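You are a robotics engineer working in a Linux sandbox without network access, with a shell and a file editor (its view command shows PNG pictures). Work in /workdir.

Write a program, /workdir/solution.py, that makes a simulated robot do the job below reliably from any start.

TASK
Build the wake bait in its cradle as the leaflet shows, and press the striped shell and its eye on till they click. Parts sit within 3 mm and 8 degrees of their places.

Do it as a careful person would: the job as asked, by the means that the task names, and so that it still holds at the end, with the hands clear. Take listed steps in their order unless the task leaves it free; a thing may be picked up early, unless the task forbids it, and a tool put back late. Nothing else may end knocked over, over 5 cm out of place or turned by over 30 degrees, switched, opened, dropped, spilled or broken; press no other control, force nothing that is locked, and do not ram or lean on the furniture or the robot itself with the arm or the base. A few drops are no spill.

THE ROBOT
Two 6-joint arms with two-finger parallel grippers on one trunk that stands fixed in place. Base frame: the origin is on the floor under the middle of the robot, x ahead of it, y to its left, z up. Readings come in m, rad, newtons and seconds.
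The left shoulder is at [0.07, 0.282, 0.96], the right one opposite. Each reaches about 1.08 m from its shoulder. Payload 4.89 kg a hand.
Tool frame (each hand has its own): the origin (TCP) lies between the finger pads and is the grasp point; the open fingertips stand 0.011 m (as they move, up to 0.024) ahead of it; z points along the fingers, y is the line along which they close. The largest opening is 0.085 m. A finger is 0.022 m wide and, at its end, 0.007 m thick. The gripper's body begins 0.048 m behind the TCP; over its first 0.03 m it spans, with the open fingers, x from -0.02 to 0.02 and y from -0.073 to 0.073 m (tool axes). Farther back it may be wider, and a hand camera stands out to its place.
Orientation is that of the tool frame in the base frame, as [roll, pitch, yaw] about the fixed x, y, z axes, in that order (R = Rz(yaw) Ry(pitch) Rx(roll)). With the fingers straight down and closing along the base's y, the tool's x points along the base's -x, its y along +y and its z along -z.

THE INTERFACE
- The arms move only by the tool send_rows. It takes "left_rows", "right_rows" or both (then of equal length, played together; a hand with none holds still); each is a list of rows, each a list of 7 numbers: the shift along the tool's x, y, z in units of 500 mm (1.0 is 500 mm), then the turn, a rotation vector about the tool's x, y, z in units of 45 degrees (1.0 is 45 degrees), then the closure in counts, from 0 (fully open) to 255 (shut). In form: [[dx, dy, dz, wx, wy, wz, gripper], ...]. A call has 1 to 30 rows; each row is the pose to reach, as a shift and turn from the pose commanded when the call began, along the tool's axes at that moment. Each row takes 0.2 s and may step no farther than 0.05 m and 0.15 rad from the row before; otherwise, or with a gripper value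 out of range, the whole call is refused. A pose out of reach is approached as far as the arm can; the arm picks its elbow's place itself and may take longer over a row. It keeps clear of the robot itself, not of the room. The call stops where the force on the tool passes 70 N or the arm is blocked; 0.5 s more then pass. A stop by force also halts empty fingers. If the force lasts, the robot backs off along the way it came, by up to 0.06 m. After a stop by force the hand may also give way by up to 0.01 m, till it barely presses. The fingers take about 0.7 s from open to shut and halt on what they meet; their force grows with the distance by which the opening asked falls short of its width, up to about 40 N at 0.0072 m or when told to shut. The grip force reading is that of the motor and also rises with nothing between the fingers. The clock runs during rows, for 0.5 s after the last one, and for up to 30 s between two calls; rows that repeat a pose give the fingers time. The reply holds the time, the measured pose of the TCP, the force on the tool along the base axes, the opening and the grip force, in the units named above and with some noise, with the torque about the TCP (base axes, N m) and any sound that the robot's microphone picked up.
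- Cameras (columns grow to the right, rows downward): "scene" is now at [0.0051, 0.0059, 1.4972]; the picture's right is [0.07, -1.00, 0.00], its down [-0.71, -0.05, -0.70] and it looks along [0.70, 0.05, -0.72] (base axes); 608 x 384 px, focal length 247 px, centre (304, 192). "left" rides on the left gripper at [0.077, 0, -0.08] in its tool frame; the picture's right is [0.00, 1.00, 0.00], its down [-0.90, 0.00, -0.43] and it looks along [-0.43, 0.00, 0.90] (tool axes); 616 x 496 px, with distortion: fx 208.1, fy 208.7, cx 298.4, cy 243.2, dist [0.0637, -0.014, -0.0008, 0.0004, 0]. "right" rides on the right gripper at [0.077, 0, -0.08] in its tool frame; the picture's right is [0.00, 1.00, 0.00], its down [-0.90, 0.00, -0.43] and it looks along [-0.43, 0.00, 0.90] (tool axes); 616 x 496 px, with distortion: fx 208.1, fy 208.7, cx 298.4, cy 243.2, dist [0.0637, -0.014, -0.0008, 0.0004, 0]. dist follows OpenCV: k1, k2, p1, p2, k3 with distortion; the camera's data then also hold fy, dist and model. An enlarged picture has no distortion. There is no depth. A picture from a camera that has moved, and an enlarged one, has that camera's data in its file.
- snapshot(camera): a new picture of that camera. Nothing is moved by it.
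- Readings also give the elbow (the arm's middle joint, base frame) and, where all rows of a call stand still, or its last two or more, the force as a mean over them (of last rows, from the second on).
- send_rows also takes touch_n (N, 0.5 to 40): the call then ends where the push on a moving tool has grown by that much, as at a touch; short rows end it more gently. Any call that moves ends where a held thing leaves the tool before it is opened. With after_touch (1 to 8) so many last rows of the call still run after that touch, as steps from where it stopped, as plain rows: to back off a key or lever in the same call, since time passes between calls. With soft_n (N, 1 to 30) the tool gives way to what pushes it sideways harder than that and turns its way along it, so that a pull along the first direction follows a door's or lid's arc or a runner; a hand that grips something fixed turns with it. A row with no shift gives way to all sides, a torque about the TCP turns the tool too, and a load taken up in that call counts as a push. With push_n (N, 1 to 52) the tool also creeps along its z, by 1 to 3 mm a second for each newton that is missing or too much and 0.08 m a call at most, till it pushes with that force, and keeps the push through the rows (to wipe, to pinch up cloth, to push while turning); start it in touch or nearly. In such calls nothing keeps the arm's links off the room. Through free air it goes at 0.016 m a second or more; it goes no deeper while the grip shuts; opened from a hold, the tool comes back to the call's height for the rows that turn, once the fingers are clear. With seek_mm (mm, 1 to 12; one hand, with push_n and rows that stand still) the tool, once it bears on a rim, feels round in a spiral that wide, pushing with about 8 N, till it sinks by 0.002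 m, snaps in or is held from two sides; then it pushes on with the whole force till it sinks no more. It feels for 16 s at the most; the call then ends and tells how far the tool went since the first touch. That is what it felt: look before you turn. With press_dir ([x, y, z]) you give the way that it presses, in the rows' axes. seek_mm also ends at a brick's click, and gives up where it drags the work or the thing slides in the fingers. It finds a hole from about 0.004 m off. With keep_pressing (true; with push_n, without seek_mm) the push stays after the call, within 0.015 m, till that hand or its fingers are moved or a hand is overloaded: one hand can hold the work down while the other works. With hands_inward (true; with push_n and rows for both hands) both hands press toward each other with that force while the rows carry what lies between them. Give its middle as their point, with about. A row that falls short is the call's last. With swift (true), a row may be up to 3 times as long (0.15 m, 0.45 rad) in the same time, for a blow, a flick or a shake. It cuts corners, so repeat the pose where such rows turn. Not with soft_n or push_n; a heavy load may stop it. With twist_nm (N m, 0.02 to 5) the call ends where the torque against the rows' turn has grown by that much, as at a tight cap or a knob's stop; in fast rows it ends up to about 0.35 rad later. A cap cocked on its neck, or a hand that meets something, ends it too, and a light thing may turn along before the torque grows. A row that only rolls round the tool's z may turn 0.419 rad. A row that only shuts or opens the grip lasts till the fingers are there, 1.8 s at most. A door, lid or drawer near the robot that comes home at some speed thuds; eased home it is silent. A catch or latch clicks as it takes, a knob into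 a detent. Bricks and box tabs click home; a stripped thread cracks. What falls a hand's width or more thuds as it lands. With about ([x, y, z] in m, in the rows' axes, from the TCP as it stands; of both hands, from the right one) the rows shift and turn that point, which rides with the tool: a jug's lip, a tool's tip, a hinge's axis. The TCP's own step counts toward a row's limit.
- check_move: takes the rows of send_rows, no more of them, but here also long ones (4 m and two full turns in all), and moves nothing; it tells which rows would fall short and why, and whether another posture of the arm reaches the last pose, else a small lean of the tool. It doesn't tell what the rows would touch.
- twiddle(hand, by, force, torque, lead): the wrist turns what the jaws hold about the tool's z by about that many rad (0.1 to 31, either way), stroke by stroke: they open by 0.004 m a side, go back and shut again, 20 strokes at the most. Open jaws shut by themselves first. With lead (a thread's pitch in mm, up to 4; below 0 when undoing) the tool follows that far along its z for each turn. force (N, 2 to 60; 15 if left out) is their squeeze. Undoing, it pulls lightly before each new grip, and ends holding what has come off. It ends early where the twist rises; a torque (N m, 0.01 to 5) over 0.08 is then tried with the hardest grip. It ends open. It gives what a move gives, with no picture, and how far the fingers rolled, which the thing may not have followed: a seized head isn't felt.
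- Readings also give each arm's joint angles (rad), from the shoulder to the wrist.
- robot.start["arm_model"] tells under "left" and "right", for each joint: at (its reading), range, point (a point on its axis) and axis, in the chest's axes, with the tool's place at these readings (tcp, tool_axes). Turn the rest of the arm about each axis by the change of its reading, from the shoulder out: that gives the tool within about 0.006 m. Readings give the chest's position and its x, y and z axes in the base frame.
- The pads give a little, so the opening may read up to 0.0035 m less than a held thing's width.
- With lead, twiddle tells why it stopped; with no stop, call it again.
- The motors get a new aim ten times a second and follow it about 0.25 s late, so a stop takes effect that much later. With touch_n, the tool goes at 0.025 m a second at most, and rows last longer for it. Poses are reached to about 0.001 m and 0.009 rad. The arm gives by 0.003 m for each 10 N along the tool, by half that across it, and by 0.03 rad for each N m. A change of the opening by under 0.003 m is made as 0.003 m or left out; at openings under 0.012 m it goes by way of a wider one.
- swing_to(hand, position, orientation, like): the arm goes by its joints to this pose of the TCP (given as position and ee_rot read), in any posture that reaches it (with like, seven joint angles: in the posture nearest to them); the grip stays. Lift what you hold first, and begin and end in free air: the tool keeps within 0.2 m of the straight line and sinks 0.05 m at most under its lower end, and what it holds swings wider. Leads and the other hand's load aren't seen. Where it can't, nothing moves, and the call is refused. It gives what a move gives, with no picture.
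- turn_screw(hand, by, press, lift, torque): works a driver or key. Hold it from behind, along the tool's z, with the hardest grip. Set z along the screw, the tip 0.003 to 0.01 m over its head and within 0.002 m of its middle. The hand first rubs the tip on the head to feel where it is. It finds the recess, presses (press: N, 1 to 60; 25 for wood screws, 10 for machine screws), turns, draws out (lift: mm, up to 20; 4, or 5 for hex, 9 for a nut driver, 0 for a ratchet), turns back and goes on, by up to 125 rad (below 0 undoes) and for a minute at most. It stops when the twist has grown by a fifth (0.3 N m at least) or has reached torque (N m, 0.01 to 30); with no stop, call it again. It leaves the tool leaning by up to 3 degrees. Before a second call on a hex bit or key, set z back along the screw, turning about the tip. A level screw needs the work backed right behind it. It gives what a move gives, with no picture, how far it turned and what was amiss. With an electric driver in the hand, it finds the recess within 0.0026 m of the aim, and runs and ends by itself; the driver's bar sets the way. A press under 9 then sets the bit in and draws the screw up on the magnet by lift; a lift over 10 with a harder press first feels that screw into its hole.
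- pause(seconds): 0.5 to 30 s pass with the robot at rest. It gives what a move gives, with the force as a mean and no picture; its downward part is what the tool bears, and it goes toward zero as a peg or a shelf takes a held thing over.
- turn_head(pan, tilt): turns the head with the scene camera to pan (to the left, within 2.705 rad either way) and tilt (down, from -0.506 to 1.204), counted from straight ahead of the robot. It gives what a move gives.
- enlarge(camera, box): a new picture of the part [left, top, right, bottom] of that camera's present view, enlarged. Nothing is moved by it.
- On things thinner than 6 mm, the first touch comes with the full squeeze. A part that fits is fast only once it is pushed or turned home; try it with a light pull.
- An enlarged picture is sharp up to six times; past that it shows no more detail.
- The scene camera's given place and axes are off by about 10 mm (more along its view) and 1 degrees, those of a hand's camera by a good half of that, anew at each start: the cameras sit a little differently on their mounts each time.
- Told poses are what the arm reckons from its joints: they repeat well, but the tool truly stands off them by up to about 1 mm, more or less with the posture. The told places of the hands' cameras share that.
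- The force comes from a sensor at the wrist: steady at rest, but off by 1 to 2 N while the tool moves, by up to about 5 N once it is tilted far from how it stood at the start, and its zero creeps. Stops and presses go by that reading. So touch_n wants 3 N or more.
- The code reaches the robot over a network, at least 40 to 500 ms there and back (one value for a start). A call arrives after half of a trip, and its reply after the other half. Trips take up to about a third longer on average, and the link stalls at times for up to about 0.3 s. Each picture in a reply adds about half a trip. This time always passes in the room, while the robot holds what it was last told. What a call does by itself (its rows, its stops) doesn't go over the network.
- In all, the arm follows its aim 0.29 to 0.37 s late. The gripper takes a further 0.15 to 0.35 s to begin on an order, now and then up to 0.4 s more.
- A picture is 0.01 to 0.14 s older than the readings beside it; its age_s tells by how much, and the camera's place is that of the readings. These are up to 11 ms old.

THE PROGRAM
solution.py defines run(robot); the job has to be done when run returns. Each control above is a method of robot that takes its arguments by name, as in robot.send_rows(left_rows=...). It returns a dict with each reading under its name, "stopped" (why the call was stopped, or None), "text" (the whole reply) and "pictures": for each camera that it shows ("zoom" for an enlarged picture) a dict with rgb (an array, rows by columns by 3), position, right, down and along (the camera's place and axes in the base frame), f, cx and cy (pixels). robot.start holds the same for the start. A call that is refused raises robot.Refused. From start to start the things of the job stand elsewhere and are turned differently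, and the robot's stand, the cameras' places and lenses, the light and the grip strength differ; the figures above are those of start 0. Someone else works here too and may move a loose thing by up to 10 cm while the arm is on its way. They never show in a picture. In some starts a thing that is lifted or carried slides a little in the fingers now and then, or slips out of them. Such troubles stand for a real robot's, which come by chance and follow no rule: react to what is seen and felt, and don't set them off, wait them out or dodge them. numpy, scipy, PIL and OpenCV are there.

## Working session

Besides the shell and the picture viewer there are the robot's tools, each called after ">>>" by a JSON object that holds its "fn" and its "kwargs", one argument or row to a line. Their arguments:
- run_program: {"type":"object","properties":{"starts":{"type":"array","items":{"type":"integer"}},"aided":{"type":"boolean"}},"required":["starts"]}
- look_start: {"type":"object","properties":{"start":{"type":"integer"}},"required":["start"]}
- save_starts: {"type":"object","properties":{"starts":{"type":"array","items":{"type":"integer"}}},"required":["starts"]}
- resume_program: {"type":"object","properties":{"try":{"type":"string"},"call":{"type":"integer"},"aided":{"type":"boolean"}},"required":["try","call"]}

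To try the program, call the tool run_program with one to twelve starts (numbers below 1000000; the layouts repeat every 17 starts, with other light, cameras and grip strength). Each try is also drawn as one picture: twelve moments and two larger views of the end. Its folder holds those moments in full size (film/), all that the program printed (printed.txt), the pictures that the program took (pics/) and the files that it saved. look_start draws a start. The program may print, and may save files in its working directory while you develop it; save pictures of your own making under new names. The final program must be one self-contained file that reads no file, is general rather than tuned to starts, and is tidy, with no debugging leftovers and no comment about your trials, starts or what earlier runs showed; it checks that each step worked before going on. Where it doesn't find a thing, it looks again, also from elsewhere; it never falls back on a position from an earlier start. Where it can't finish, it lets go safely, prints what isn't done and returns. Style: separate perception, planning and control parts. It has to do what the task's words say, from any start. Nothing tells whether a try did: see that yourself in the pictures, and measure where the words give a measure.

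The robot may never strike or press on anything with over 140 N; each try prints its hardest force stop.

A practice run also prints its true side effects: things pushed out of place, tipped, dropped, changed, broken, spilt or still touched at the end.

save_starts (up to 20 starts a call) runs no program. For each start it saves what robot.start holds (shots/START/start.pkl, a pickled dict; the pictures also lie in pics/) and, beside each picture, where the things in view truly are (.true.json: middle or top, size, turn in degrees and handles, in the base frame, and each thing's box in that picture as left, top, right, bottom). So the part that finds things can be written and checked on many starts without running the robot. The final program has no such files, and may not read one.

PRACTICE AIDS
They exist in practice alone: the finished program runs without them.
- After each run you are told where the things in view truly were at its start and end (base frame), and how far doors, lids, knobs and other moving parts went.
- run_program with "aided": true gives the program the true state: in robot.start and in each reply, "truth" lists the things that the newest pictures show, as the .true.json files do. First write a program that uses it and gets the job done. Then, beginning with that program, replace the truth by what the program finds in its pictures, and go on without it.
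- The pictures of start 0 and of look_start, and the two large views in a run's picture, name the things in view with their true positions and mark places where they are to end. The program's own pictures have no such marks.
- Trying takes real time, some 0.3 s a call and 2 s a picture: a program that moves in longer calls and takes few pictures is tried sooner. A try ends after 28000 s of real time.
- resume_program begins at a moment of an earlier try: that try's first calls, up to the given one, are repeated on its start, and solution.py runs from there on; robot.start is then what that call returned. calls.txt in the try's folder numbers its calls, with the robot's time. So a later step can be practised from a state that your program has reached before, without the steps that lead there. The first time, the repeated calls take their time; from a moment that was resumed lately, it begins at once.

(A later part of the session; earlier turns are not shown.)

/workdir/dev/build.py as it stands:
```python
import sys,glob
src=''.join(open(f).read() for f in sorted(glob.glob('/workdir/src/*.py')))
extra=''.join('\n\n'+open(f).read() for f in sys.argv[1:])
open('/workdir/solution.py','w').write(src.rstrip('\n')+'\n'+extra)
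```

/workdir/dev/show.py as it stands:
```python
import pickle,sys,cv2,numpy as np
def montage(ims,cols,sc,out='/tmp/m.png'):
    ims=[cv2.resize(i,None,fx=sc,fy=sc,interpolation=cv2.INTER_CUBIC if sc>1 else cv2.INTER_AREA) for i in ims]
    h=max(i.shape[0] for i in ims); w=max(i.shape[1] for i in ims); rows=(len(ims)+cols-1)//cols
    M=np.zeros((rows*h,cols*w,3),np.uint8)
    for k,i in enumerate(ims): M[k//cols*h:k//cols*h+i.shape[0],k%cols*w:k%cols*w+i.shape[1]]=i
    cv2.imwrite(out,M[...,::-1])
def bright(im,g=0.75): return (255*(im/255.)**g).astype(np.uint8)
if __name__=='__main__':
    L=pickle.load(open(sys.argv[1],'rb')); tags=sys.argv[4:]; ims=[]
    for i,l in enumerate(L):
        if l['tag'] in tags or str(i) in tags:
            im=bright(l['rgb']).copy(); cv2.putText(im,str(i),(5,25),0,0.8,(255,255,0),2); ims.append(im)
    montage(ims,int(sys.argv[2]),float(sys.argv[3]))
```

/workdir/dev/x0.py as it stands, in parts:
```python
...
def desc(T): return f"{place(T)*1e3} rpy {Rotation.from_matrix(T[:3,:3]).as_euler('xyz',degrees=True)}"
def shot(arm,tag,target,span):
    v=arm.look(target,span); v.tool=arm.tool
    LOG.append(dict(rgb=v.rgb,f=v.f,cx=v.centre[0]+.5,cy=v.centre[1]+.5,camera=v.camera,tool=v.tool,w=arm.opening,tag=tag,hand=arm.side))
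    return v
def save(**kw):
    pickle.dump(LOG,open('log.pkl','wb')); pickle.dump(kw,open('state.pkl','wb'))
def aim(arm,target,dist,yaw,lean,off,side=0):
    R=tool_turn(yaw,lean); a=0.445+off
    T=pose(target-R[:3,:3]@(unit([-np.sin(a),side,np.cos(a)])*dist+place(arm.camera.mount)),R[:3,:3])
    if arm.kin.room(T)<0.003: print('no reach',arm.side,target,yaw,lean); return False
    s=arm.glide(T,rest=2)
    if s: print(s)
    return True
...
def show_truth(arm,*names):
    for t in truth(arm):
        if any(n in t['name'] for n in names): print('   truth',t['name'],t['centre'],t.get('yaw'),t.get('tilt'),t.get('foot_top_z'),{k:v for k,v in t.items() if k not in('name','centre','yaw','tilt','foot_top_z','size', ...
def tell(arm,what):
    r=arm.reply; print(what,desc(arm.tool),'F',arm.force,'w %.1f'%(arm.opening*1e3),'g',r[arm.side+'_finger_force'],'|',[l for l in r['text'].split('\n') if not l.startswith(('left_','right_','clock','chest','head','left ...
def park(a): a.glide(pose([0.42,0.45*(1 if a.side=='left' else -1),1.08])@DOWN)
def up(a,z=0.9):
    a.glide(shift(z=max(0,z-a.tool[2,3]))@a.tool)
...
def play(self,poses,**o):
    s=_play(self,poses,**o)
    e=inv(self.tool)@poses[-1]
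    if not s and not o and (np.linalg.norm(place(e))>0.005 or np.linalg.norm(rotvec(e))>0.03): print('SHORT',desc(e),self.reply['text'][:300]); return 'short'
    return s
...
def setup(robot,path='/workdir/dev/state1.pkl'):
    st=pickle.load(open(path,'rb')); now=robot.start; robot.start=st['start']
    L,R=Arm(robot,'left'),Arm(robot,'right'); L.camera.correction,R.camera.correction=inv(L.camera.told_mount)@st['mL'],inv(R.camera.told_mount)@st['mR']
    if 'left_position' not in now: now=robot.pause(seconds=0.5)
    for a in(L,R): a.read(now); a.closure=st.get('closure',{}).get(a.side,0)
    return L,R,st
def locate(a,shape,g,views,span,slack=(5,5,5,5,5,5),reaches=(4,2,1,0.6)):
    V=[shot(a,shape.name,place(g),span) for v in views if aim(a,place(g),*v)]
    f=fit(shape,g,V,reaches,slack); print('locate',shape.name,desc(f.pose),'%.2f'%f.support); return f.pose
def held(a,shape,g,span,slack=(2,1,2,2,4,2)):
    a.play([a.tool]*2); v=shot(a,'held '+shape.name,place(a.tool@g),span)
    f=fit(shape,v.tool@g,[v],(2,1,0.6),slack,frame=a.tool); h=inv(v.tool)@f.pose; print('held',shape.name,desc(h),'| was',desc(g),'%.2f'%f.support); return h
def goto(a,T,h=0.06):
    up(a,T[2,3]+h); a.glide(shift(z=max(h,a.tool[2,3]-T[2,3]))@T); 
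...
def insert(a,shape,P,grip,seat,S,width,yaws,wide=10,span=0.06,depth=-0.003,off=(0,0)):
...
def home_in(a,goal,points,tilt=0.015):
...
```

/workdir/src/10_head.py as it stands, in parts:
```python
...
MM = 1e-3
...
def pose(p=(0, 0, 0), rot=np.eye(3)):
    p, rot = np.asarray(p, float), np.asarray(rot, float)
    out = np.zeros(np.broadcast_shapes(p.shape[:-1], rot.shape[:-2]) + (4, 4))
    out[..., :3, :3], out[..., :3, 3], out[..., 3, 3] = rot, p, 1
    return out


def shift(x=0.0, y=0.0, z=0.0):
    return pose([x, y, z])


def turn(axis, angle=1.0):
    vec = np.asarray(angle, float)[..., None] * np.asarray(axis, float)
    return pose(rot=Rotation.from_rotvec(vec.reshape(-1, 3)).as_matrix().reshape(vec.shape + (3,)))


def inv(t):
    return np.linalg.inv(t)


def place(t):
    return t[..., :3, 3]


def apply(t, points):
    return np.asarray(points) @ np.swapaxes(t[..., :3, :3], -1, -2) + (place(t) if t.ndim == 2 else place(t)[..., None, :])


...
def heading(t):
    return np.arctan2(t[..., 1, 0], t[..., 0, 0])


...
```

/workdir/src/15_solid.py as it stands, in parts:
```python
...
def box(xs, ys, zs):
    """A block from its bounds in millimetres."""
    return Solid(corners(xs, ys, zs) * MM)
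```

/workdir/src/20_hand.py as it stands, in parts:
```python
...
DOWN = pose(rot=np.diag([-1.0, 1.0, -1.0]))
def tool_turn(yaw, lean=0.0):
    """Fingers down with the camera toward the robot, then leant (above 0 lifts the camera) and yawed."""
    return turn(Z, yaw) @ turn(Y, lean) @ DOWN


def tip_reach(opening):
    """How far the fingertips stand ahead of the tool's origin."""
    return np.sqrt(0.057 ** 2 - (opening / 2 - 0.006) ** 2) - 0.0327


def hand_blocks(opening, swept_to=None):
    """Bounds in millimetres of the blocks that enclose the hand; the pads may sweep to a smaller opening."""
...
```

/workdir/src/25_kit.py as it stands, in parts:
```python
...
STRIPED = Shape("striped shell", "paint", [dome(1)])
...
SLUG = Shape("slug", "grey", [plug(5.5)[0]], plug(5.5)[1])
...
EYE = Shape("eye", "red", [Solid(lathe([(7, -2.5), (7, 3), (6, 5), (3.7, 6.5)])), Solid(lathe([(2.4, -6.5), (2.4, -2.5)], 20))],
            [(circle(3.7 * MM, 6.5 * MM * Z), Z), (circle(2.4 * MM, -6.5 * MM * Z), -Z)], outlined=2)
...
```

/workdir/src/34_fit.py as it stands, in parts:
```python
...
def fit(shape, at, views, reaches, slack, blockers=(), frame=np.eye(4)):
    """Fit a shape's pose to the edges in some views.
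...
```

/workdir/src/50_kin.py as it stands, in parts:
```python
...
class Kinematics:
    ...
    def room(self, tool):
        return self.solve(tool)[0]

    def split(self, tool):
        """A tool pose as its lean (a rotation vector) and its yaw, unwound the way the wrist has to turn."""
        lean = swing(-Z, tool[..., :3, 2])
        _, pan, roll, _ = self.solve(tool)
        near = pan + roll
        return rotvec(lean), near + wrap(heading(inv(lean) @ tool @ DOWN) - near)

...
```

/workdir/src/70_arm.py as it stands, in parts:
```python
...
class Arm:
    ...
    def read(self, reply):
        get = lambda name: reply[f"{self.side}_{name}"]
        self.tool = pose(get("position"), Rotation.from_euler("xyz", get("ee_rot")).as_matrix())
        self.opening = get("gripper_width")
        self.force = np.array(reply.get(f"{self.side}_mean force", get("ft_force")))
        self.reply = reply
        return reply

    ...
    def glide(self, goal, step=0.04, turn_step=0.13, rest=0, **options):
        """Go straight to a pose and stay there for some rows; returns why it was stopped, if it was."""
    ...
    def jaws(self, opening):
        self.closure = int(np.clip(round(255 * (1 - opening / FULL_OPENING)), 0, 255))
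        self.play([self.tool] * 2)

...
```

View /tmp/m.png

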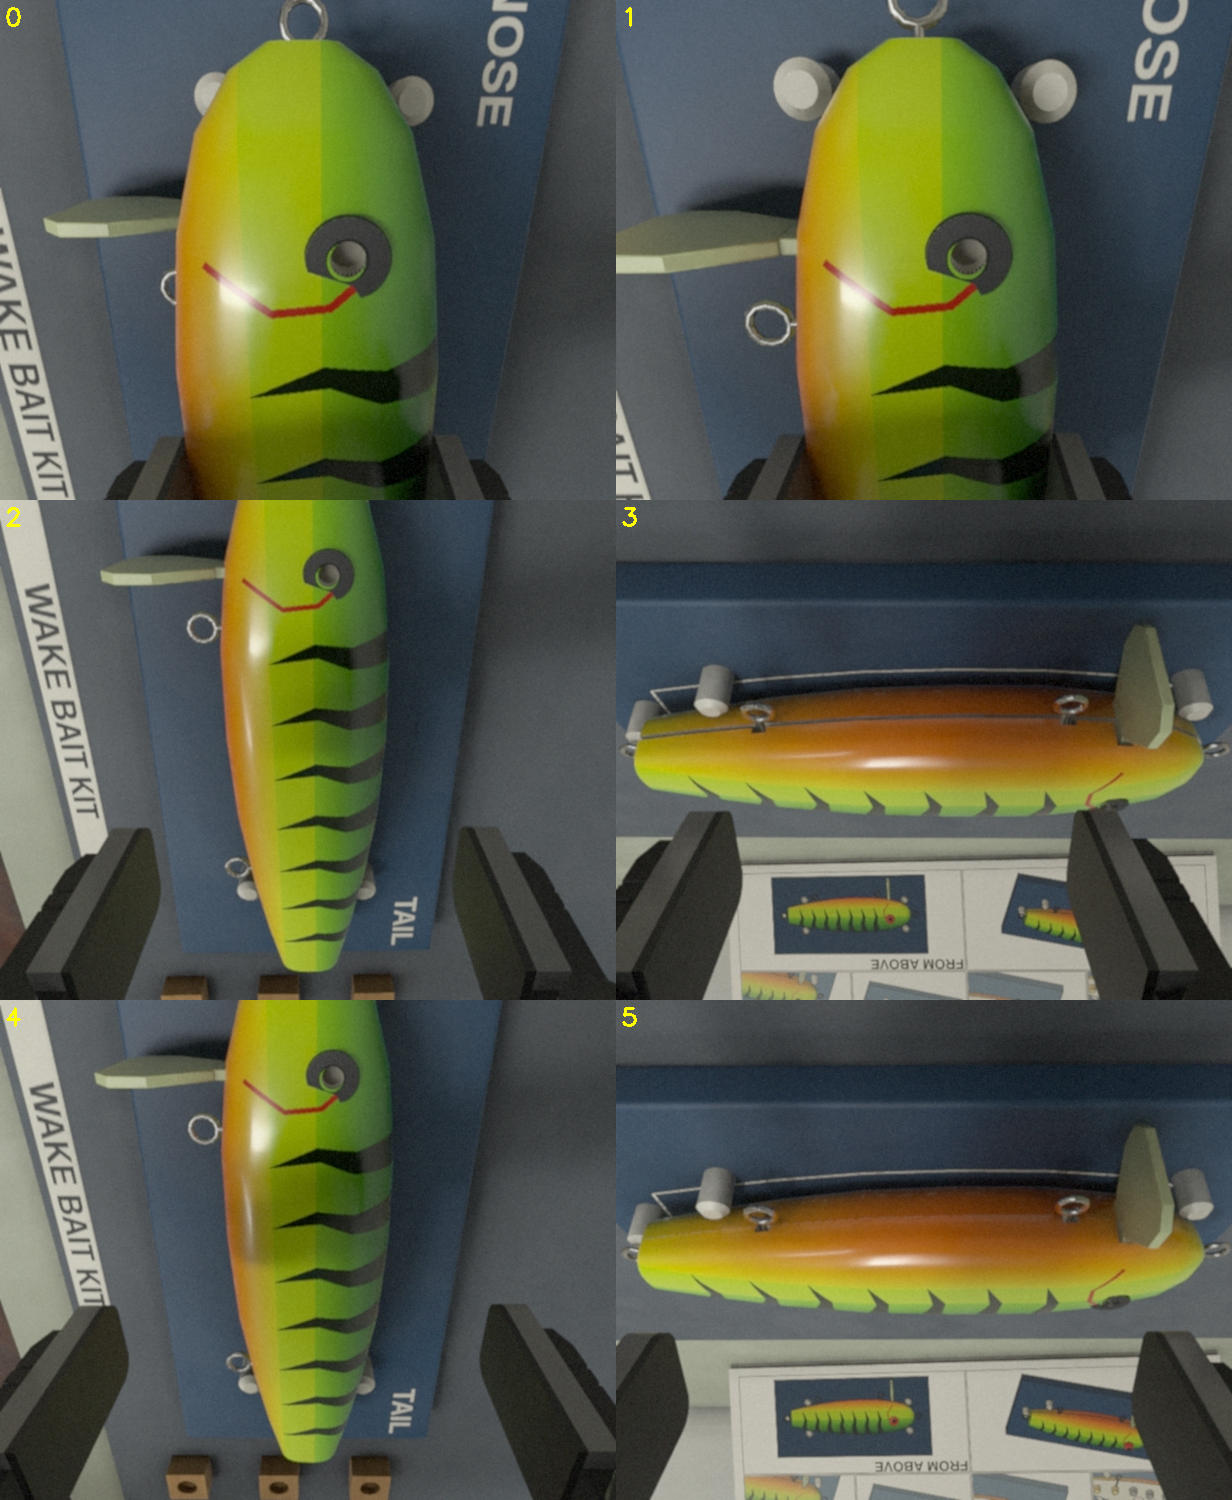

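```bash
cd /workdir; tail -2 runs/018_start1/calls.txt; cat > dev/x11.py <<'EOF'
import dataclasses
SOCKET=np.array([-64.7,7,15.3])*MM
STRIPED2=dataclasses.replace(STRIPED,tint=None)
def heard(a): return [l for l in a.reply['text'].split('\n') if 'heard' in l]
def run(robot):
    L,R,st=setup(robot,'/workdir/runs/018_start1/state.pkl'); S=st['S']; a=R
    V=[]
    for vw in ((0.15,0,-0.1,-0.3),(0.15,0,-0.6,0.1),(0.15,1.3,-0.4,0.1),(0.15,-1.3,-0.1,0.1)):
        if aim(a,apply(S,SOCKET),*vw): shot(a,'socket',apply(S,SOCKET),0.05); V.append(shot(a,'lure',apply(S,[-0.03,0,0]),0.18))
    f=fit(STRIPED2,S,V,(2,1,0.6),(2,2,1,2,1,1),frame=S); print('lure',desc(inv(S)@f.pose),f.support); S=f.pose
    P=locate(a,EYE,shift(0.778,-0.183,0.755),[(0.15,0,-0.1,-0.1),(0.15,1.3,-0.4,0.1)],0.05,(3,3,2,3,3,1),(3,1.5,0.8,0.5))
    T=pose(place(P))@shift(z=-0.001+tip_reach(0.014))@tool_turn(heading(S))
    a.jaws(0.024); goto(a,T); a.glide(T,step=0.008,rest=2); tell(a,'at grasp'); a.jaws(0.009); tell(a,'shut')
    h=inv(a.tool)@P; a.glide(shift(z=0.06)@a.tool,step=0.02); h=held(a,EYE,h,0.05)
    G=pose(apply(S,SOCKET+[0,0,0.0025]),(S@DOWN@h)[:3,:3]); T=G@inv(h); goto(a,T,0.04); a.glide(shift(z=0.010)@T,rest=2); h=held(a,EYE,h,0.05); shot(a,'over',apply(S,[-0.06,0,0.01]),0.12)
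    T=G@inv(h); pts=apply(h,np.array([[0,0,-0.0065]]))
    a.glide(shift(z=0.007)@T,step=0.005); home_in(a,shift(z=0.007)@T,pts); f0=a.force; shot(a,'near',apply(S,SOCKET),0.05)
    for i in range(12):
        a.play([shift(z=-0.001)@a.tool]*2); print(place(inv(G)@a.tool@h)*1e3,(a.force-f0).round(1),heard(a),end=' | ')
        if (a.force-f0)[2]>6: break
    print(); shot(a,'low',apply(S,SOCKET),0.05); show_truth(a,'striped','eye')
    a.jaws(0.022); up(a,0.87); show_truth(a,'striped','eye'); shot(a,'released',apply(S,SOCKET),0.05)
    a.jaws(0); T=pose(apply(S,SOCKET+[0,0,0.009+0.008+tip_reach(0)]))@tool_turn(heading(S)); a.glide(T,step=0.01,rest=2); f0=a.force
    a.glide(shift(z=-0.016)@a.tool,step=0.001,touch_n=4); tell(a,'touch'); print(place(inv(S)@a.tool@shift(z=tip_reach(0)))*1e3)
    for n in (10,15,20,25,30,40,50):
        a.play([a.tool]*6,push_n=n); print('push',n,a.force.round(1),heard(a),place(inv(S)@a.tool@shift(z=tip_reach(0)))*1e3); show_truth(a,'striped','eye')
        if heard(a): print(a.reply.keys()); break
    up(a,0.87);up(a,0.87); a.jaws(0.085); show_truth(a,'shell','lip','eye')
    for vw in ((0.15,0,-0.1,-0.3),(0.15,0,-0.8,0.1)):
        if aim(a,apply(S,SOCKET),*vw): shot(a,'done',apply(S,SOCKET),0.05)
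    st['S']=S; st['h']=h; st['closure']={x.side:x.closure for x in(L,R)}; save(**st)
EOF
python3 dev/build.py dev/x0.py dev/x11.py
```

```text
506 748.5 s send_rows
507 748.7 s enlarge
```

>>> {"fn": "resume_program", "kwargs": {
  "try": "018_start1",
  "call": 507,
  "aided": true
}}

```text
start 1: the program ran to its end; ended at 849 s after 68 calls; force stops 0; side effects: none; picture: runs/019_start1/film.png
truly, at the start (base frame, m): lure cradle middle [0.736, 0.025, 0.764], turned -90.0 degrees; pocketed lure shell middle [0.891, 0.155, 0.758], turned -88.0 degrees; ballast slug middle [0.682, 0.314, 0.749], turned 82.0 degrees; rattle ball middle [0.671, 0.205, 0.767], turned -90.0 degrees; ballast slug middle [0.645, -0.021, 0.758], turned 158.0 degrees; rattle ball middle [0.721, 0.205, 0.767], turned -90.0 degrees; ballast slug middle [0.669, 0.239, 0.758], turned -146.0 degrees; rattle ball middle [0.771, 0.205, 0.767], turned -90.0 degrees; hook hanger middle [0.885, -0.222, 0.758], turned 86.0 degrees; hook hanger middle [0.819, -0.038, 0.758], turned 95.0 degrees; hook hanger middle [0.832, 0.052, 0.758], turned 130.0 degrees; hook hanger middle [0.635, -0.213, 0.758], turned 25.0 degrees; diving lip middle [0.73, -0.22, 0.768], turned -90.0 degrees; striped lure shell middle [0.891, -0.085, 0.758], turned -92.0 degrees; lure eye middle [0.778, -0.183, 0.756], turned 37.0 degrees; teal t-shirt middle [0.776, 0.464, 0.779], its own corners (two of the hem, then the upper outer ends) [[0.771, 0.383, 0.746], [0.753, 0.459, 0.745], [0.874, 0.48, 0.745], [0.703, 0.403, 0.747]], the middle of its top edge [0.829, 0.555, 0.746], 17% lying open
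truly, at the end (base frame, m): lure cradle middle [0.736, 0.025, 0.764], turned -90.0 degrees; pocketed lure shell middle [0.737, 0.026, 0.774], turned -89.0 degrees; ballast slug middle [0.728, 0.047, 0.782], turned -108.0 degrees; ballast slug middle [0.729, 0.023, 0.782], turned -146.0 degrees; hook hanger middle [0.722, -0.026, 0.782], turned 178.0 degrees; hook hanger middle [0.716, 0.071, 0.782], turned -178.0 degrees; hook hanger middle [0.735, 0.115, 0.782], turned 92.0 degrees; hook hanger middle [0.738, -0.064, 0.782], turned -90.0 degrees; diving lip middle [0.704, 0.088, 0.782], turned -88.0 degrees; striped lure shell middle [0.737, 0.026, 0.791], turned -89.0 degrees; lure eye middle [0.742, 0.09, 0.801], turned 34.0 degrees; wake bait kit board middle [0.796, 0.025, 0.752], turned -90.0 degrees; shallow basket middle [0.786, 0.455, 0.78], turned 0.0 degrees; teal t-shirt middle [0.776, 0.464, 0.779], its own corners (two of the hem, then the upper outer ends) [[0.771, 0.383, 0.746], [0.753, 0.459, 0.745], [0.874, 0.48, 0.745], [0.703, 0.403, 0.747]], the middle of its top edge [0.829, 0.555, 0.746], 17% lying open; wake bait leaflet middle [1.143, 0.068, 0.873], turned -84.0 degrees
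 -0.35  89.98] | was [-1.1   0.39 24.95] rpy [179.12   0.09  90.01] 0.84
   home 3 [ 0.15  0.2  -0.26] [-0.06 -0.24 -0.16]
[0.28 0.11 6.74] [-0.1 -0.2  0.1] [] | [ 0.25 -0.08  5.93] [0.4 0.  0.1] [] | [ 0.31 -0.17  4.93] [ 0.7 -0.2 -0.3] [] | [0.06 0.05 3.64] [ 0.3  0.1 -0.3] [] | [0.44 0.06 3.13] [0.8 0.4 2.3] [] | [0.58 0.26 2.83] [1.  0.6 4. ] [] | [0.77 0.57 2.52] [0.7 0.7 3.5] [] | [1.14 1.13 1.71] [1.5 1.5 4.5] [] | [-0.25 -0.35 -1.06] [ 0.3 -2.3  0.7] [] | [-0.13  0.03 -1.36] [ 0.3 -0.7  3.1] [] | [ 0.35  0.43 -1.87] [ 0.4 -1.   3. ] [] | [ 0.34  0.84 -2.06] [ 0.3 -0.4  4.4] [] | 
   truth striped lure shell [0.738, 0.027, 0.793] -89.0 3 [0.78, 0.807] {}
   truth lure eye [0.743, 0.092, 0.8] 37.0 2 [0.793, 0.807] {}
   truth striped lure shell [0.737, 0.026, 0.791] -89.0 2 [0.782, 0.801] {}
   truth lure eye [0.743, 0.09, 0.802] 34.0 2 [0.795, 0.809] {}
touch [742.   89.6 831.3] rpy [-179.62   -0.11   89.9 ] F [ 1.6 -0.8  0.9] w 0.0 g 32.5 | ["stopped in row 11 (right hand): the force on the tool changed by as much as was asked; the commanded pose now lies on the row's line, as far along as the tool got"] []
[-64.81   6.15  25.84]
push 10 [2.1 2.1 6.9] ['heard: snap'] [-66.72   6.37  23.03]
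   truth striped lure shell [0.737, 0.027, 0.794] -89.0 4 [0.779, 0.809] {}
   truth lure eye [0.743, 0.092, 0.799] 34.0 2 [0.792, 0.806] {}
dict_keys(['stopped', 'text', 'clock', 'left_position', 'left_ee_rot', 'left_ft_force', 'left_mean force', 'left_ft_torque', 'left_gripper_width', 'left_finger_force', 'left_joint angles', 'left_elbow', 'right_position', 'right_ee_rot', 'right_ft_force', 'right_mean force', 'right_ft_torque', 'right_gripper_width', 'right_finger_force', 'right_joint angles', 'right_elbow', "right joints allow a turn about the tool's z of", 'chest position', 'chest axes', 'head pan, tilt', 'heard', 'truth', 'pictures'])
SHORT [ 1.21  0.26 -6.2 ] rpy [-0.29  0.29 -0.06] clock: 837.6
left_position: [0.4201, 0.45, 1.0808]
left_ee_rot: [3.14, -0.002, 3.138]
left_ft_force: [0.1, 0.2, -1.0]
left_ft_torque: [0.0, 0.0, 0.01]
left_gripper_width: 0.0176
left_finger_force: 0.0
left_joint angles: [-0.461, -0.372, 0.0, 2.026, 1.655, 1.574, -0.464]
left_elbow: [-0.0751, 0.3449,
   truth pocketed lure shell [0.737, 0.026, 0.774] -89.0 2 [0.764, 0.783] {}
   truth diving lip [0.704, 0.088, 0.782] -88.0 1 [0.765, 0.8] {}
   truth striped lure shell [0.737, 0.026, 0.791] -89.0 2 [0.782, 0.801] {}
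   truth lure eye [0.742, 0.09, 0.801] 34.0 2 [0.794, 0.808] {}
```

```bash
cd /workdir; head -c 2800 runs/019_start1/printed.txt; python3 dev/show.py runs/019_start1/log.pkl 4 0.6 socket eye 'held eye' over near low released done
```

```text
lure [0.28 0.41 0.12] rpy [ 1.2  -0.02 -0.56] 0.7830811135387206
locate eye [ 778.48 -182.94  754.58] rpy [-0.11 -0.86 -0.  ] 0.69
at grasp [ 778.5 -182.7  777.7] rpy [179.79   0.11  90.01] F [ 0.91 -0.23 -0.43] w 24.0 g 0.0 | [] []
shut [ 778.5 -182.8  777.8] rpy [179.79   0.11  90.01] F [ 0.91 -0.17 -0.3 ] w 14.0 g 26.1 | [] []
held eye [-1.1   0.39 24.95] rpy [179.12   0.09  90.01] | was [-0.1  -0.1  23.22] rpy [-179.99    0.66   90.01] 0.87
held eye [-1.47  0.1  24.87] rpy [178.8   -0.35  89.98] | was [-1.1   0.39 24.95] rpy [179.12   0.09  90.01] 0.84
   home 3 [ 0.15  0.2  -0.26] [-0.06 -0.24 -0.16]
[0.28 0.11 6.74] [-0.1 -0.2  0.1] [] | [ 0.25 -0.08  5.93] [0.4 0.  0.1] [] | [ 0.31 -0.17  4.93] [ 0.7 -0.2 -0.3] [] | [0.06 0.05 3.64] [ 0.3  0.1 -0.3] [] | [0.44 0.06 3.13] [0.8 0.4 2.3] [] | [0.58 0.26 2.83] [1.  0.6 4. ] [] | [0.77 0.57 2.52] [0.7 0.7 3.5] [] | [1.14 1.13 1.71] [1.5 1.5 4.5] [] | [-0.25 -0.35 -1.06] [ 0.3 -2.3  0.7] [] | [-0.13  0.03 -1.36] [ 0.3 -0.7  3.1] [] | [ 0.35  0.43 -1.87] [ 0.4 -1.   3. ] [] | [ 0.34  0.84 -2.06] [ 0.3 -0.4  4.4] [] | 
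   truth striped lure shell [0.738, 0.027, 0.793] -89.0 3 [0.78, 0.807] {}
   truth lure eye [0.743, 0.092, 0.8] 37.0 2 [0.793, 0.807] {}
   truth striped lure shell [0.737, 0.026, 0.791] -89.0 2 [0.782, 0.801] {}
   truth lure eye [0.743, 0.09, 0.802] 34.0 2 [0.795, 0.809] {}
touch [742.   89.6 831.3] rpy [-179.62   -0.11   89.9 ] F [ 1.6 -0.8  0.9] w 0.0 g 32.5 | ["stopped in row 11 (right hand): the force on the tool changed by as much as was asked; the commanded pose now lies on the row's line, as far along as the tool got"] []
[-64.81   6.15  25.84]
push 10 [2.1 2.1 6.9] ['heard: snap'] [-66.72   6.37  23.03]
   truth striped lure shell [0.737, 0.027, 0.794] -89.0 4 [0.779, 0.809] {}
   truth lure eye [0.743, 0.092, 0.799] 34.0 2 [0.792, 0.806] {}
dict_keys(['stopped', 'text', 'clock', 'left_position', 'left_ee_rot', 'left_ft_force', 'left_mean force', 'left_ft_torque', 'left_gripper_width', 'left_finger_force', 'left_joint angles', 'left_elbow', 'right_position', 'right_ee_rot', 'right_ft_force', 'right_mean force', 'right_ft_torque', 'right_gripper_width', 'right_finger_force', 'right_joint angles', 'right_elbow', "right joints allow a turn about the tool's z of", 'chest position', 'chest axes', 'head pan, tilt', 'heard', 'truth', 'pictures'])
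SHORT [ 1.21  0.26 -6.2 ] rpy [-0.29  0.29 -0.06] clock: 837.6
left_position: [0.4201, 0.45, 1.0808]
left_ee_rot: [3.14, -0.002, 3.138]
left_ft_force: [0.1, 0.2, -1.0]
left_ft_torque: [0.0, 0.0, 0.01]
left_gripper_width: 0.0176
left_finger_force: 0.0
left_joint angles: [-0.461, -0.372, 0.0, 2.026, 1.655, 1.574, -0.464]
left_elbow: [-0.0751, 0.3449,
   truth pocketed lure shell [0.737, 0.026, 0.774] -89.0 2 [0.764, 0.783] {}
   truth diving 
```

View /tmp/m.png

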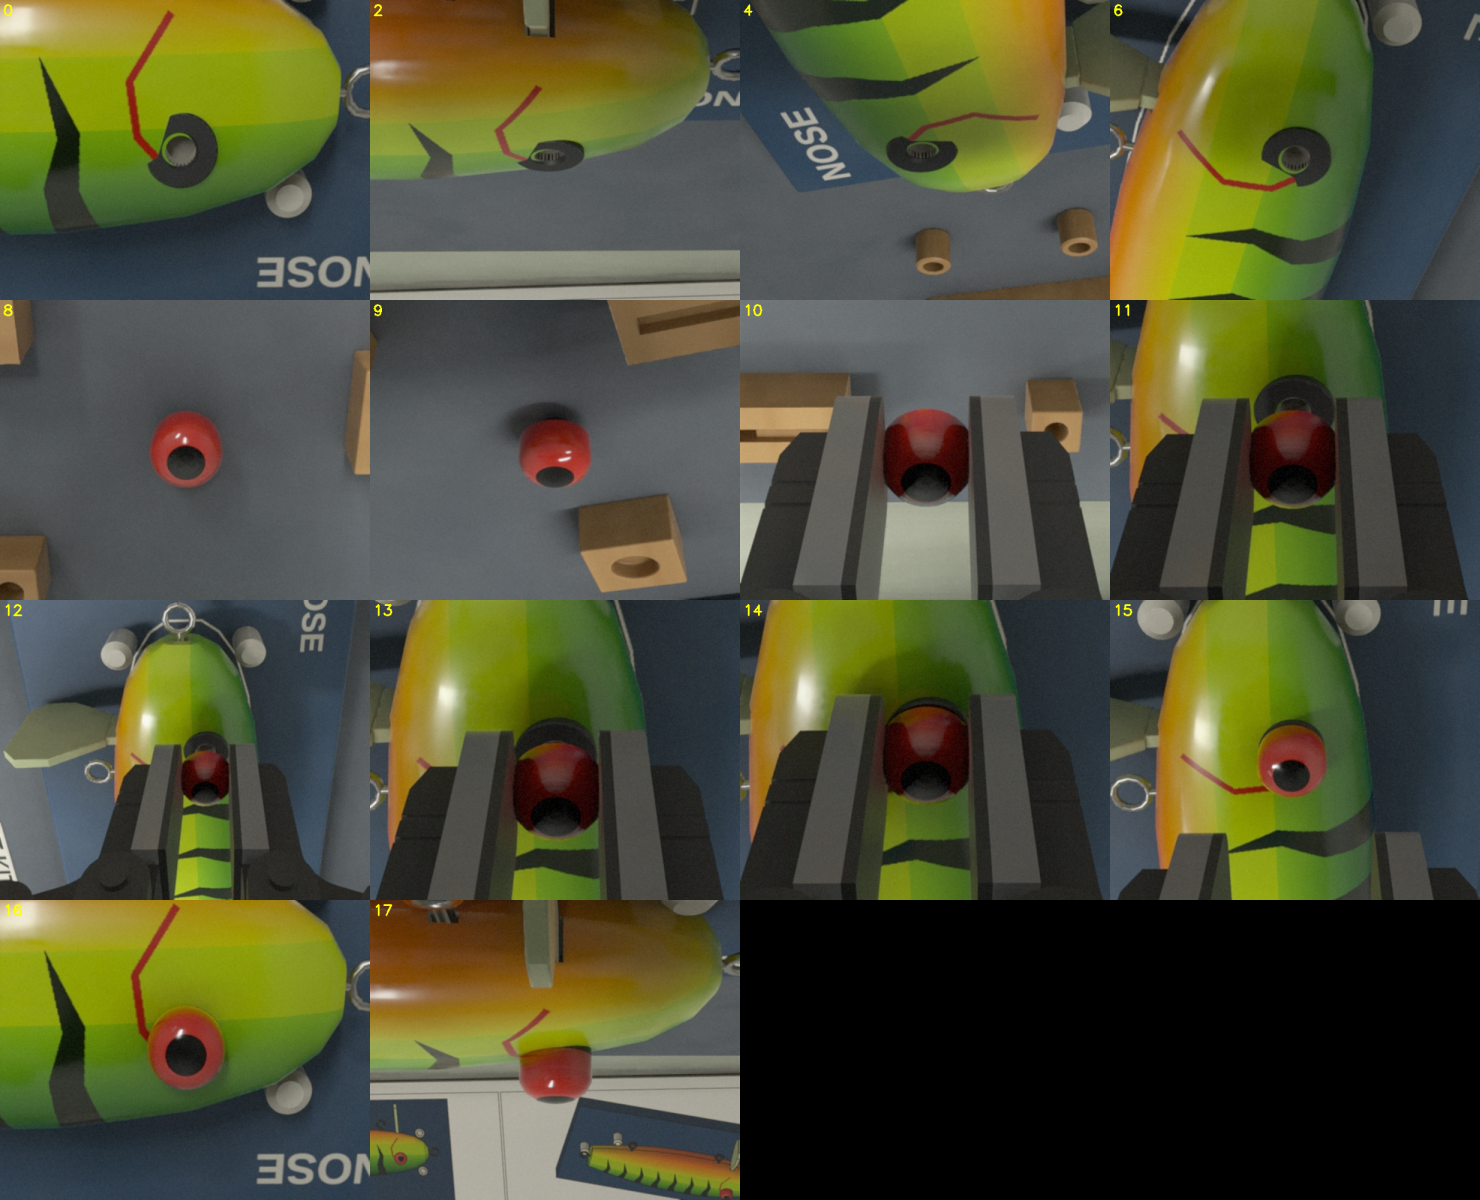

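```bash
cd /workdir; cat > dev/x12.py <<'EOF'
def meet(A,B,hA,hB,at):
    # part pose such that both tools are comfortable
    rs=Rotation.random(6000,random_state=0).as_matrix(); P=pose(at,rs); TA,TB=P@inv(hA),P@inv(hB)
    sc=np.minimum(np.minimum(A.kin.room(TA),B.kin.room(TB)),0.03)*10-np.maximum(TA[:,2,2],TB[:,2,2])
    L,R=(TA,TB) if A.side=='left' else (TB,TA)
    sc+=0.5*(R[:,1,2]-L[:,1,2])+0.2*(L[:,2,0]+R[:,2,0])-10*(np.minimum(A.kin.room(TA),B.kin.room(TB))<0.01)
    i=sc.argmax(); print('meet',sc[i],TA[i,:3,2],TB[i,:3,2],A.kin.room(TA[i]),B.kin.room(TB[i])); return P[i]
def handover(A,B,hA,hB,w):
    P=meet(A,B,hA,hB,[0.66,0.02,0.96]); up(A,0.96)
    print(A.glide(P@inv(hA),rest=2)); tell(A,'giver'); B.jaws(w+0.012)
    T=P@inv(hB); print(B.glide(T@shift(z=-0.12))); print(B.glide(T@shift(z=-0.025),step=0.02,rest=2)); tell(B,'near')
    v=shot(B,'meet',place(P),0.08); shot(A,'meet',place(P),0.08)
    f=fit(SLUG,P,[v],(2,1,0.6),(1,1,1,1,1,1),[(box(*b),A.tool) for b in hand_blocks(w)]); print('seen',desc(inv(P)@f.pose),f.support)
    print(B.glide(T,step=0.003,rest=2,touch_n=5)); tell(B,'at'); print(desc(inv(T)@B.tool)); shot(B,'meet',place(P),0.08)
    A.robot.snapshot(camera='scene')
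    B.jaws(w-0.005); tell(B,'shut'); A.read(B.reply); tell(A,'giver')
    A.jaws(w+0.012); tell(A,'opened'); print(A.glide(A.tool@shift(z=-0.08),step=0.01)); B.read(A.reply); tell(B,'has'); h=held(B,SLUG,hB,0.06); park(A); return h
def run(robot):
    L,R,st=setup(robot); park(L); park(R); w=0.011
    P=shift(0.645,-0.021,0.7575)
    T=P@shift(z=0.002+tip_reach(w))@tool_turn(0); L.jaws(w+0.012); goto(L,T); L.glide(T,step=0.008,rest=2); L.jaws(w-0.005); tell(L,'shut'); h=inv(L.tool)@P; up(L,0.9); h=held(L,SLUG,h,0.06)
    top=inv(shift(z=0.002+tip_reach(w))@DOWN)
    h=handover(L,R,h,top@turn(X,np.pi),w)
    side=inv(shift(z=0.005)@DOWN@turn(Y,np.pi/2)@shift(-0.008,0,0.004-tip_reach(w)))
    side=inv(shift(z=0.005)@DOWN@turn(Y,-np.pi/2)@shift(-0.008,0,0.004-tip_reach(w))) if 0 else side
    print(desc(side),apply(side,[0,0,0.005])*1e3,apply(side,[0,0,-0.009])*1e3)
    if abs(apply(side,[0,0,-0.009])[0])<0.012: side=inv(shift(z=0.005)@DOWN@turn(Y,np.pi/2)@shift(0.008,0,0.004-tip_reach(w))); print(desc(side))
    h=handover(R,L,h,side,w)
    h=handover(L,R,h,top@turn(X,np.pi),w)
    show_truth(R,'slug'); save()
EOF
python3 dev/build.py dev/x0.py dev/x12.py
```

```text
(no output)
```

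>>> {"fn": "run_program", "kwargs": {
  "starts": [1],
  "aided": true
}}

```text
start 1: the program ran to its end; ended at 132 s after 67 calls; force stops 0; side effects: wb slug1 is still touched; picture: runs/020_start1/film.png
truly, at the start (base frame, m): lure cradle middle [0.736, 0.025, 0.764], turned -90.0 degrees; pocketed lure shell middle [0.891, 0.155, 0.758], turned -88.0 degrees; ballast slug middle [0.682, 0.314, 0.749], turned 82.0 degrees; rattle ball middle [0.671, 0.205, 0.767], turned -90.0 degrees; ballast slug middle [0.645, -0.021, 0.758], turned 158.0 degrees; rattle ball middle [0.721, 0.205, 0.767], turned -90.0 degrees; ballast slug middle [0.669, 0.239, 0.758], turned -146.0 degrees; rattle ball middle [0.771, 0.205, 0.767], turned -90.0 degrees; hook hanger middle [0.885, -0.222, 0.758], turned 86.0 degrees; hook hanger middle [0.819, -0.038, 0.758], turned 95.0 degrees; hook hanger middle [0.832, 0.052, 0.758], turned 130.0 degrees; hook hanger middle [0.635, -0.213, 0.758], turned 25.0 degrees; diving lip middle [0.73, -0.22, 0.768], turned -90.0 degrees; striped lure shell middle [0.891, -0.085, 0.758], turned -92.0 degrees; lure eye middle [0.778, -0.183, 0.756], turned 37.0 degrees; teal t-shirt middle [0.776, 0.464, 0.779], its own corners (two of the hem, then the upper outer ends) [[0.771, 0.383, 0.746], [0.753, 0.459, 0.745], [0.874, 0.48, 0.745], [0.703, 0.403, 0.747]], the middle of its top edge [0.829, 0.555, 0.746], 17% lying open
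truly, at the end (base frame, m): lure cradle middle [0.736, 0.025, 0.764], turned -90.0 degrees; pocketed lure shell middle [0.891, 0.155, 0.758], turned -88.0 degrees; ballast slug middle [0.682, 0.314, 0.749], turned 82.0 degrees; rattle ball middle [0.671, 0.205, 0.767], turned -90.0 degrees; ballast slug middle [0.66, 0.02, 0.96], turned -40.0 degrees; rattle ball middle [0.721, 0.205, 0.767], turned -90.0 degrees; ballast slug middle [0.669, 0.239, 0.758], turned -146.0 degrees; rattle ball middle [0.771, 0.205, 0.767], turned -90.0 degrees; hook hanger middle [0.885, -0.222, 0.758], turned 86.0 degrees; hook hanger middle [0.819, -0.038, 0.758], turned 95.0 degrees; hook hanger middle [0.832, 0.052, 0.758], turned 130.0 degrees; hook hanger middle [0.635, -0.213, 0.758], turned 25.0 degrees; diving lip middle [0.73, -0.22, 0.768], turned -90.0 degrees; striped lure shell middle [0.891, -0.085, 0.758], turned -92.0 degrees; lure eye middle [0.778, -0.183, 0.756], turned 37.0 degrees; wake bait kit board middle [0.796, 0.025, 0.752], turned -90.0 degrees
 0.025910507602808854 0.028092221563301625
None
giver [660.9   1.3 978.9] rpy [-166.22   40.97  -66.58] F [-0.84  1.32 -2.14] w 10.8 g 23.5 | [] []
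None
None
near [646.8  60.5 979.8] rpy [163.87  47.38  91.79] F [-2.28  0.49 -2.98] w 22.4 g 0.2 | [] []
seen [-0.12  0.11  0.34] rpy [-0.01 -0.14  0.  ] 0.45379654535660835
None
at [653.5  43.1 963.6] rpy [163.87  47.38  91.79] F [-2.28  1.25 -3.02] w 22.4 g 0.1 | [] []
[ 0.16 -0.11 -0.09] rpy [-0.09 -0.1   0.15]
shut [653.4  42.8 963.7] rpy [164.73  47.38  92.7 ] F [-3.91  1.09 -2.34] w 10.8 g 24.3 | [] []
giver [661.3   1.7 979. ] rpy [-165.99   40.97  -66.58] F [ 0.73  1.37 -1.78] w 10.8 g 23.5 | [] []
opened [660.1   1.9 978.9] rpy [-165.99   40.97  -66.58] F [-0.11  1.25 -1.86] w 22.8 g 0.1 | [] []
None
has [654.3  43.  963.4] rpy [164.73  47.33  92.88] F [-2.8  1.  -2.1] w 10.8 g 23.7 | [] []
solution.py:723: UserWarning: Gimbal lock detected. Setting third angle to zero since it is not possible to uniquely determine all angles.
  A.jaws(w+0.012); tell(A,'opened'); print(A.glide(A.tool@shift(z=-0.08),step=0.01)); B.read(A.reply); tell(B,'has'); h=held(B,SLUG,hB,0.06); park(A); return h
held slug [-12.48   0.37  20.76] rpy [-1.07 89.85 -1.03] | was [-13.    0.   20.3] rpy [-0. 90.  0.] 0.32
meet 1.3243068097416328 [ 0.3  -0.7  -0.65] [-0.02  0.68 -0.74] 0.02831588247594065 0.026114319156821386
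None
giver [652.9  42.9 964.4] rpy [163.87  47.38  91.79] F [-1.73  1.15 -2.56] w 10.8 g 24.1 | [] []
None
None
near [661.8 -15.  997.3] rpy [-166.04   40.91  -66.69] F [-0.85  1.37 -1.08] w 22.4 g 0.2 | [] []
seen [-0.85  0.    0.63] rpy [ 0.15  0.08 -0.01] 0.5752179518681635
None
at [660.3   1.9 979.6] rpy [-165.41   40.68  -66.81] F [-0.48  0.82 -1.37] w 22.4 g 0.0 | [] []
[-0.07  0.34 -0.38] rpy [ 0.43  0.01 -0.03]
shut [660.2   1.9 979.7] rpy [-165.7    40.22  -67.04] F [-0.8   0.86 -1.33] w 10.8 g 24.8 | [] []
giver [652.9  42.4 964.3] rpy [163.87  47.38  91.79] F [-2.09  1.31 -3.01] w 10.8 g 23.7 | [] []
opened [652.9  42.5 964.3] rpy [163.87  47.38  91.79] F [-2.2   1.29 -3.07] w 22.8 g 0.1 | [] []
None
has [660.3   1.9 979.6] rpy [-165.7    40.22  -66.92] F [-0.8  0.7 -1.1] w 10.8 g 24.6 | [] []
held slug [ 0.12 -0.42 26.51] rpy [   0.2     0.01 -180.  ] | was [ 0.   0.  26.3] rpy [ -0.   0. 180.] 0.16
   truth ballast slug [0.682, 0.314, 0.749] 82.0 0 [0.74, 0.758] {}
   truth ballast slug [0.66, 0.02, 0.96] -40.0 136 [0.948, 0.972] {}
   truth ballast slug [0.669, 0.239, 0.758] -146.0 0 [0.749, 0.767] {}
```

```bash
cd /workdir; head -c 1800 runs/020_start1/printed.txt; ls runs/020_start1/pics | head -30; python3 - <<'EOF'
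import sys,pickle,glob,cv2
sys.path.insert(0,'dev')
from show import *
L=pickle.load(open('runs/020_start1/log.pkl','rb'))
ims=[bright(l['rgb']) for l in L if l['tag'] in('meet','held slug')]
ims+=[cv2.imread(f)[...,::-1] for f in sorted(glob.glob('runs/020_start1/pics/*scene.png'))[-3:]]
montage(ims,4,0.55)
EOF
```

```text
shut [645.  -21.4 784.1] rpy [-179.98    0.    179.97] F [-0.12  0.36  0.15] w 10.8 g 24.5 | [] []
held slug [ 0.62  0.08 27.14] rpy [-179.94    0.49  179.99] | was [ 0.    0.41 26.6 ] rpy [-179.98    0.    179.97] 0.99
meet 1.2026272327043777 [-0.63 -0.77  0.06] [ 0.63  0.77 -0.05] 0.011093333467259393 0.010063336308991568
None
giver [677.2  40.5 957.6] rpy [ 74.08 -76.38 -23.72] F [-2.11  1.48  1.23] w 10.8 g 24.7 | [] []
None
None
near [627.  -19.4 963.4] rpy [-103.53  -76.72  -26.13] F [-3.59 -0.84 -0.84] w 22.8 g 0.1 | [] []
seen [-1.14 -0.72  0.63] rpy [ 0.26  0.13 -0.01] 0.6845784689480375
None
at [643.4  -0.1 960.7] rpy [-103.19  -76.38  -26.3 ] F [-3.99 -1.03 -0.51] w 22.8 g 0.0 | [] []
[-0.68  0.03  0.23] rpy [ 0.12 -0.09  0.13]
shut [643.9  -0.5 960.6] rpy [-103.3   -76.38  -26.3 ] F [-3.38 -1.44 -0.45] w 10.8 g 23.4 | [] []
giver [677.1  40.6 957.6] rpy [ 73.91 -76.38 -23.61] F [-2.39  2.47  1.57] w 10.8 g 25.0 | [] []
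opened [677.1  40.6 957.5] rpy [ 73.91 -76.38 -23.61] F [-2.    2.03  1.59] w 22.4 g 0.1 | [] []
SHORT [  0.79  -1.91 -27.64] rpy [-0.43  0.23  0.12] clock: 59.8
left_position: [0.7087, 0.0822, 0.9536]
left_ee_rot: [1.316, -1.332, -0.431]
left_ft_force: [-1.9, 1.9, 0.8]
left_ft_torque: [0.06, -0.07, 0.27]
left_gripper_width: 0.0224
left_finger_force: 0.0
left_joint angles: [0.021, 1.463, 0.0, 0.024, -0.182, 0.661, 0.154]
left_elbow: [0.482, 0.405
short
has [643.8  -0.4 960.7] rpy [-103.3   -76.38  -26.3 ] F [-4.2 -1.4 -0.2] w 10.8 g 23.4 | ['left hand out of reach, approached as far as the arm can: row 6 (row 6: joint 3 at its end (1 is at the shoulder); short by 0.008 m and 0.0 rad)'] []
held slug [-0.26 -0.04 26.02] rpy [ -0.11  -0.16 180.  ] | was [ 0.   0.  26.3] rpy [ -0.   0. 180.] 0.24
000_left.png
000_right.json
000_right.png
000_scene.json
000_scene.png
014_zoom.json
014_zoom.png
026_zoom.json
026_zoom.png
027_zoom.json
027_zoom.png
030_zoom.json
030_zoom.png
031_scene.json
031_scene.png
037_zoom.json
037_zoom.png
049_zoom.json
049_zoom.png
050_zoom.json
050_zoom.png
053_zoom.json
053_zoom.png
054_scene.json
054_scene.png
060_zoom.json
060_zoom.png
071_zoom.json
071_zoom.png
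```

View /tmp/m.png

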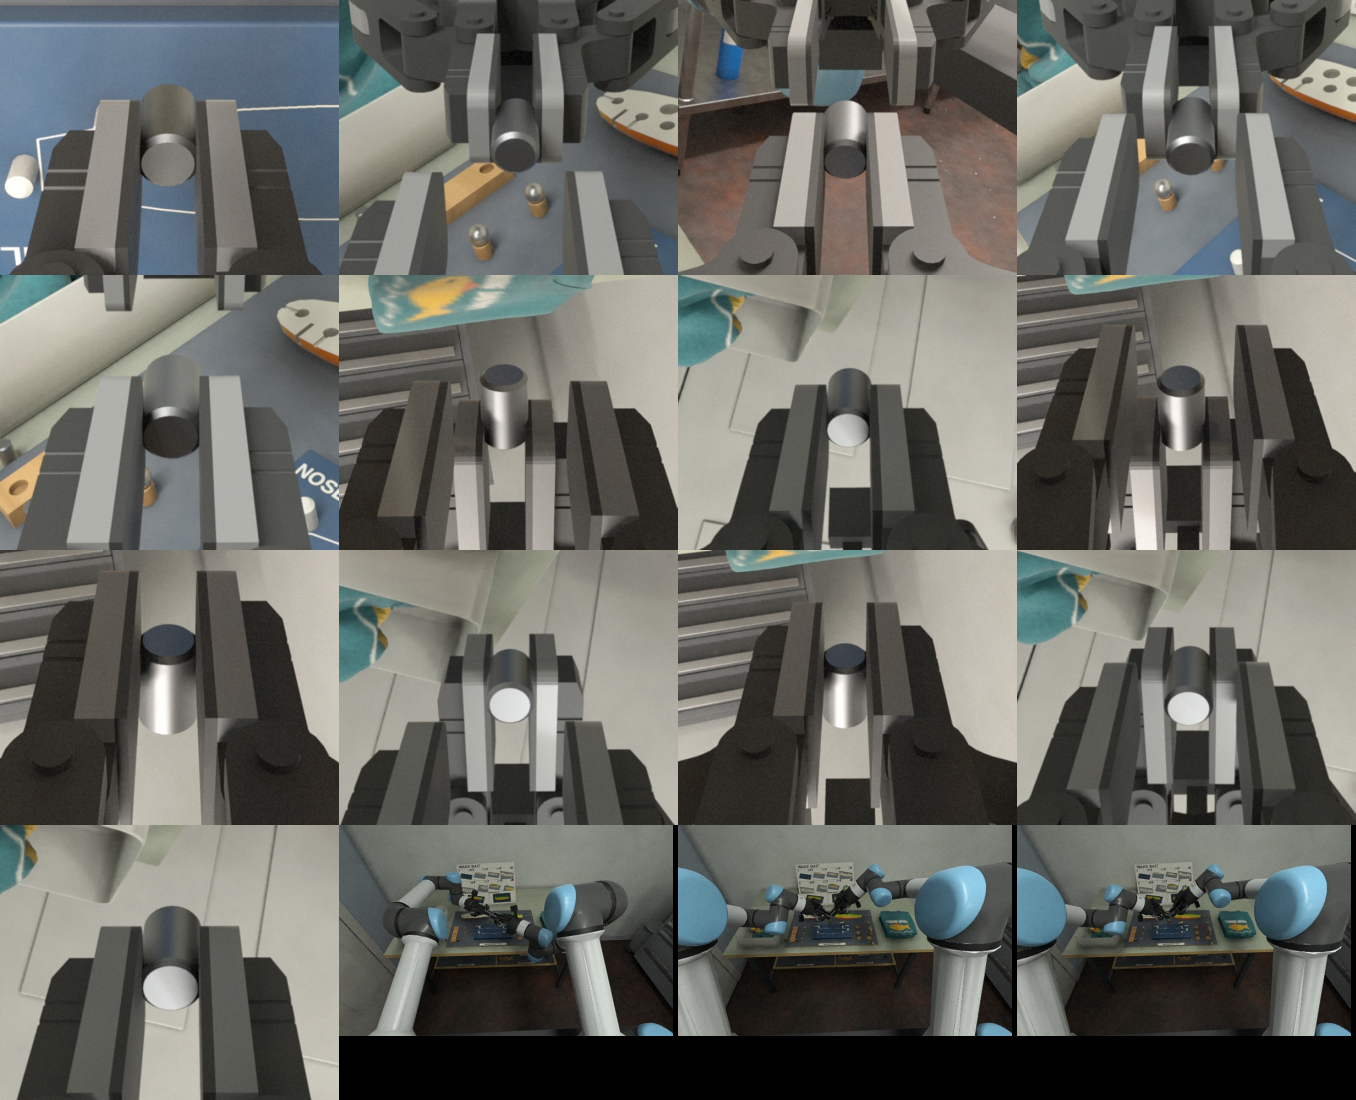

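```bash
cd /workdir; cat dev/e3.py; python3 - <<'EOF'
import sys,pickle,glob,cv2
sys.path.insert(0,'dev')
from show import *
L,T,_=pickle.load(open('runs/006_start8/log.pkl','rb'))
print([(l['tag'],l.get('hand')) for l in L]); print(L[-1].keys())
montage([l['rgb'] for l in L if l['tag']=='survey'],3,0.8)
EOF
```

```text
def run(robot):
    L=Arm(robot,'left'); R=Arm(robot,'right')
    L.move([0.55,0.45,1.05])
    # touch tests on the mat
    for g in (0,100,170,215,255):
        R.move([0.685,-0.1,0.80] if g==0 else [0.685,-0.1,0.785],tool_rot(np.pi/2),grip=g if g else 60,hold=3)
        r=R.move([0.685,-0.1,0.755],step=0.002,touch_n=4,hold=0)
        print(R.grip,R.w,R.p,R.f,r['stopped']); r=R.take(robot.pause(seconds=1)); print('   ',R.p,r['right_mean force'],r['right_finger_force'])
    R.move([0.685,-0.1,0.85],grip=0); R.move([0.6,-0.12,0.93],tool_rot(0),hold=3)
    T=np.array([0.6,-0.12,0.95])
    L.move([0.6,0.25,1.1],tool_rot(-np.pi/2,-0.9))
    L.view(T,0.3,-np.pi/2,-1.1,0)
    TAG[0]='side'; L.zoom(T+[-0.02,0,0.06],2.2); LOG[-1]['other']=(R.p,R.R,R.w); L.zoom(T-[0,0,0.01],6); LOG[-1]['other']=(R.p,R.R,R.w)
    TAG[0]='front'
    for g in (0,100,200,222,255):
        R.move([0.6,-0.12,0.93],tool_rot(np.pi/2),grip=g,hold=5); print(g,R.w,R.r['right_finger_force'])
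        L.zoom(T+[0,0,0.01],4.5);LOG[-1]['other']=(R.p,R.R,R.w)
        if g in (200,222): TAG[0]='own'; R.zoom(R.p+R.R[:,2]*0.015,5); TAG[0]='front'
    dump()
[('scene', None), ('scene', None), ('cradle', 'left'), ('cradle', 'left'), ('cradle', 'left'), ('cradle', 'left'), ('cradle', 'left'), ('cradle', 'left'), ('survey', 'left'), ('survey', 'left'), ('survey', 'left'), ('survey', 'left'), ('survey', 'left'), ('cradle', 'right'), ('cradle', 'right'), ('cradle', 'right'), ('survey', 'right'), ('survey', 'right'), ('survey', 'right'), ('survey', 'right')]
dict_keys(['position', 'right', 'down', 'along', 'f', 'cx', 'cy', 'age_s', 'rgb', 'hand', 'tag', 'w', 'tool', 'target', 'truth'])
```

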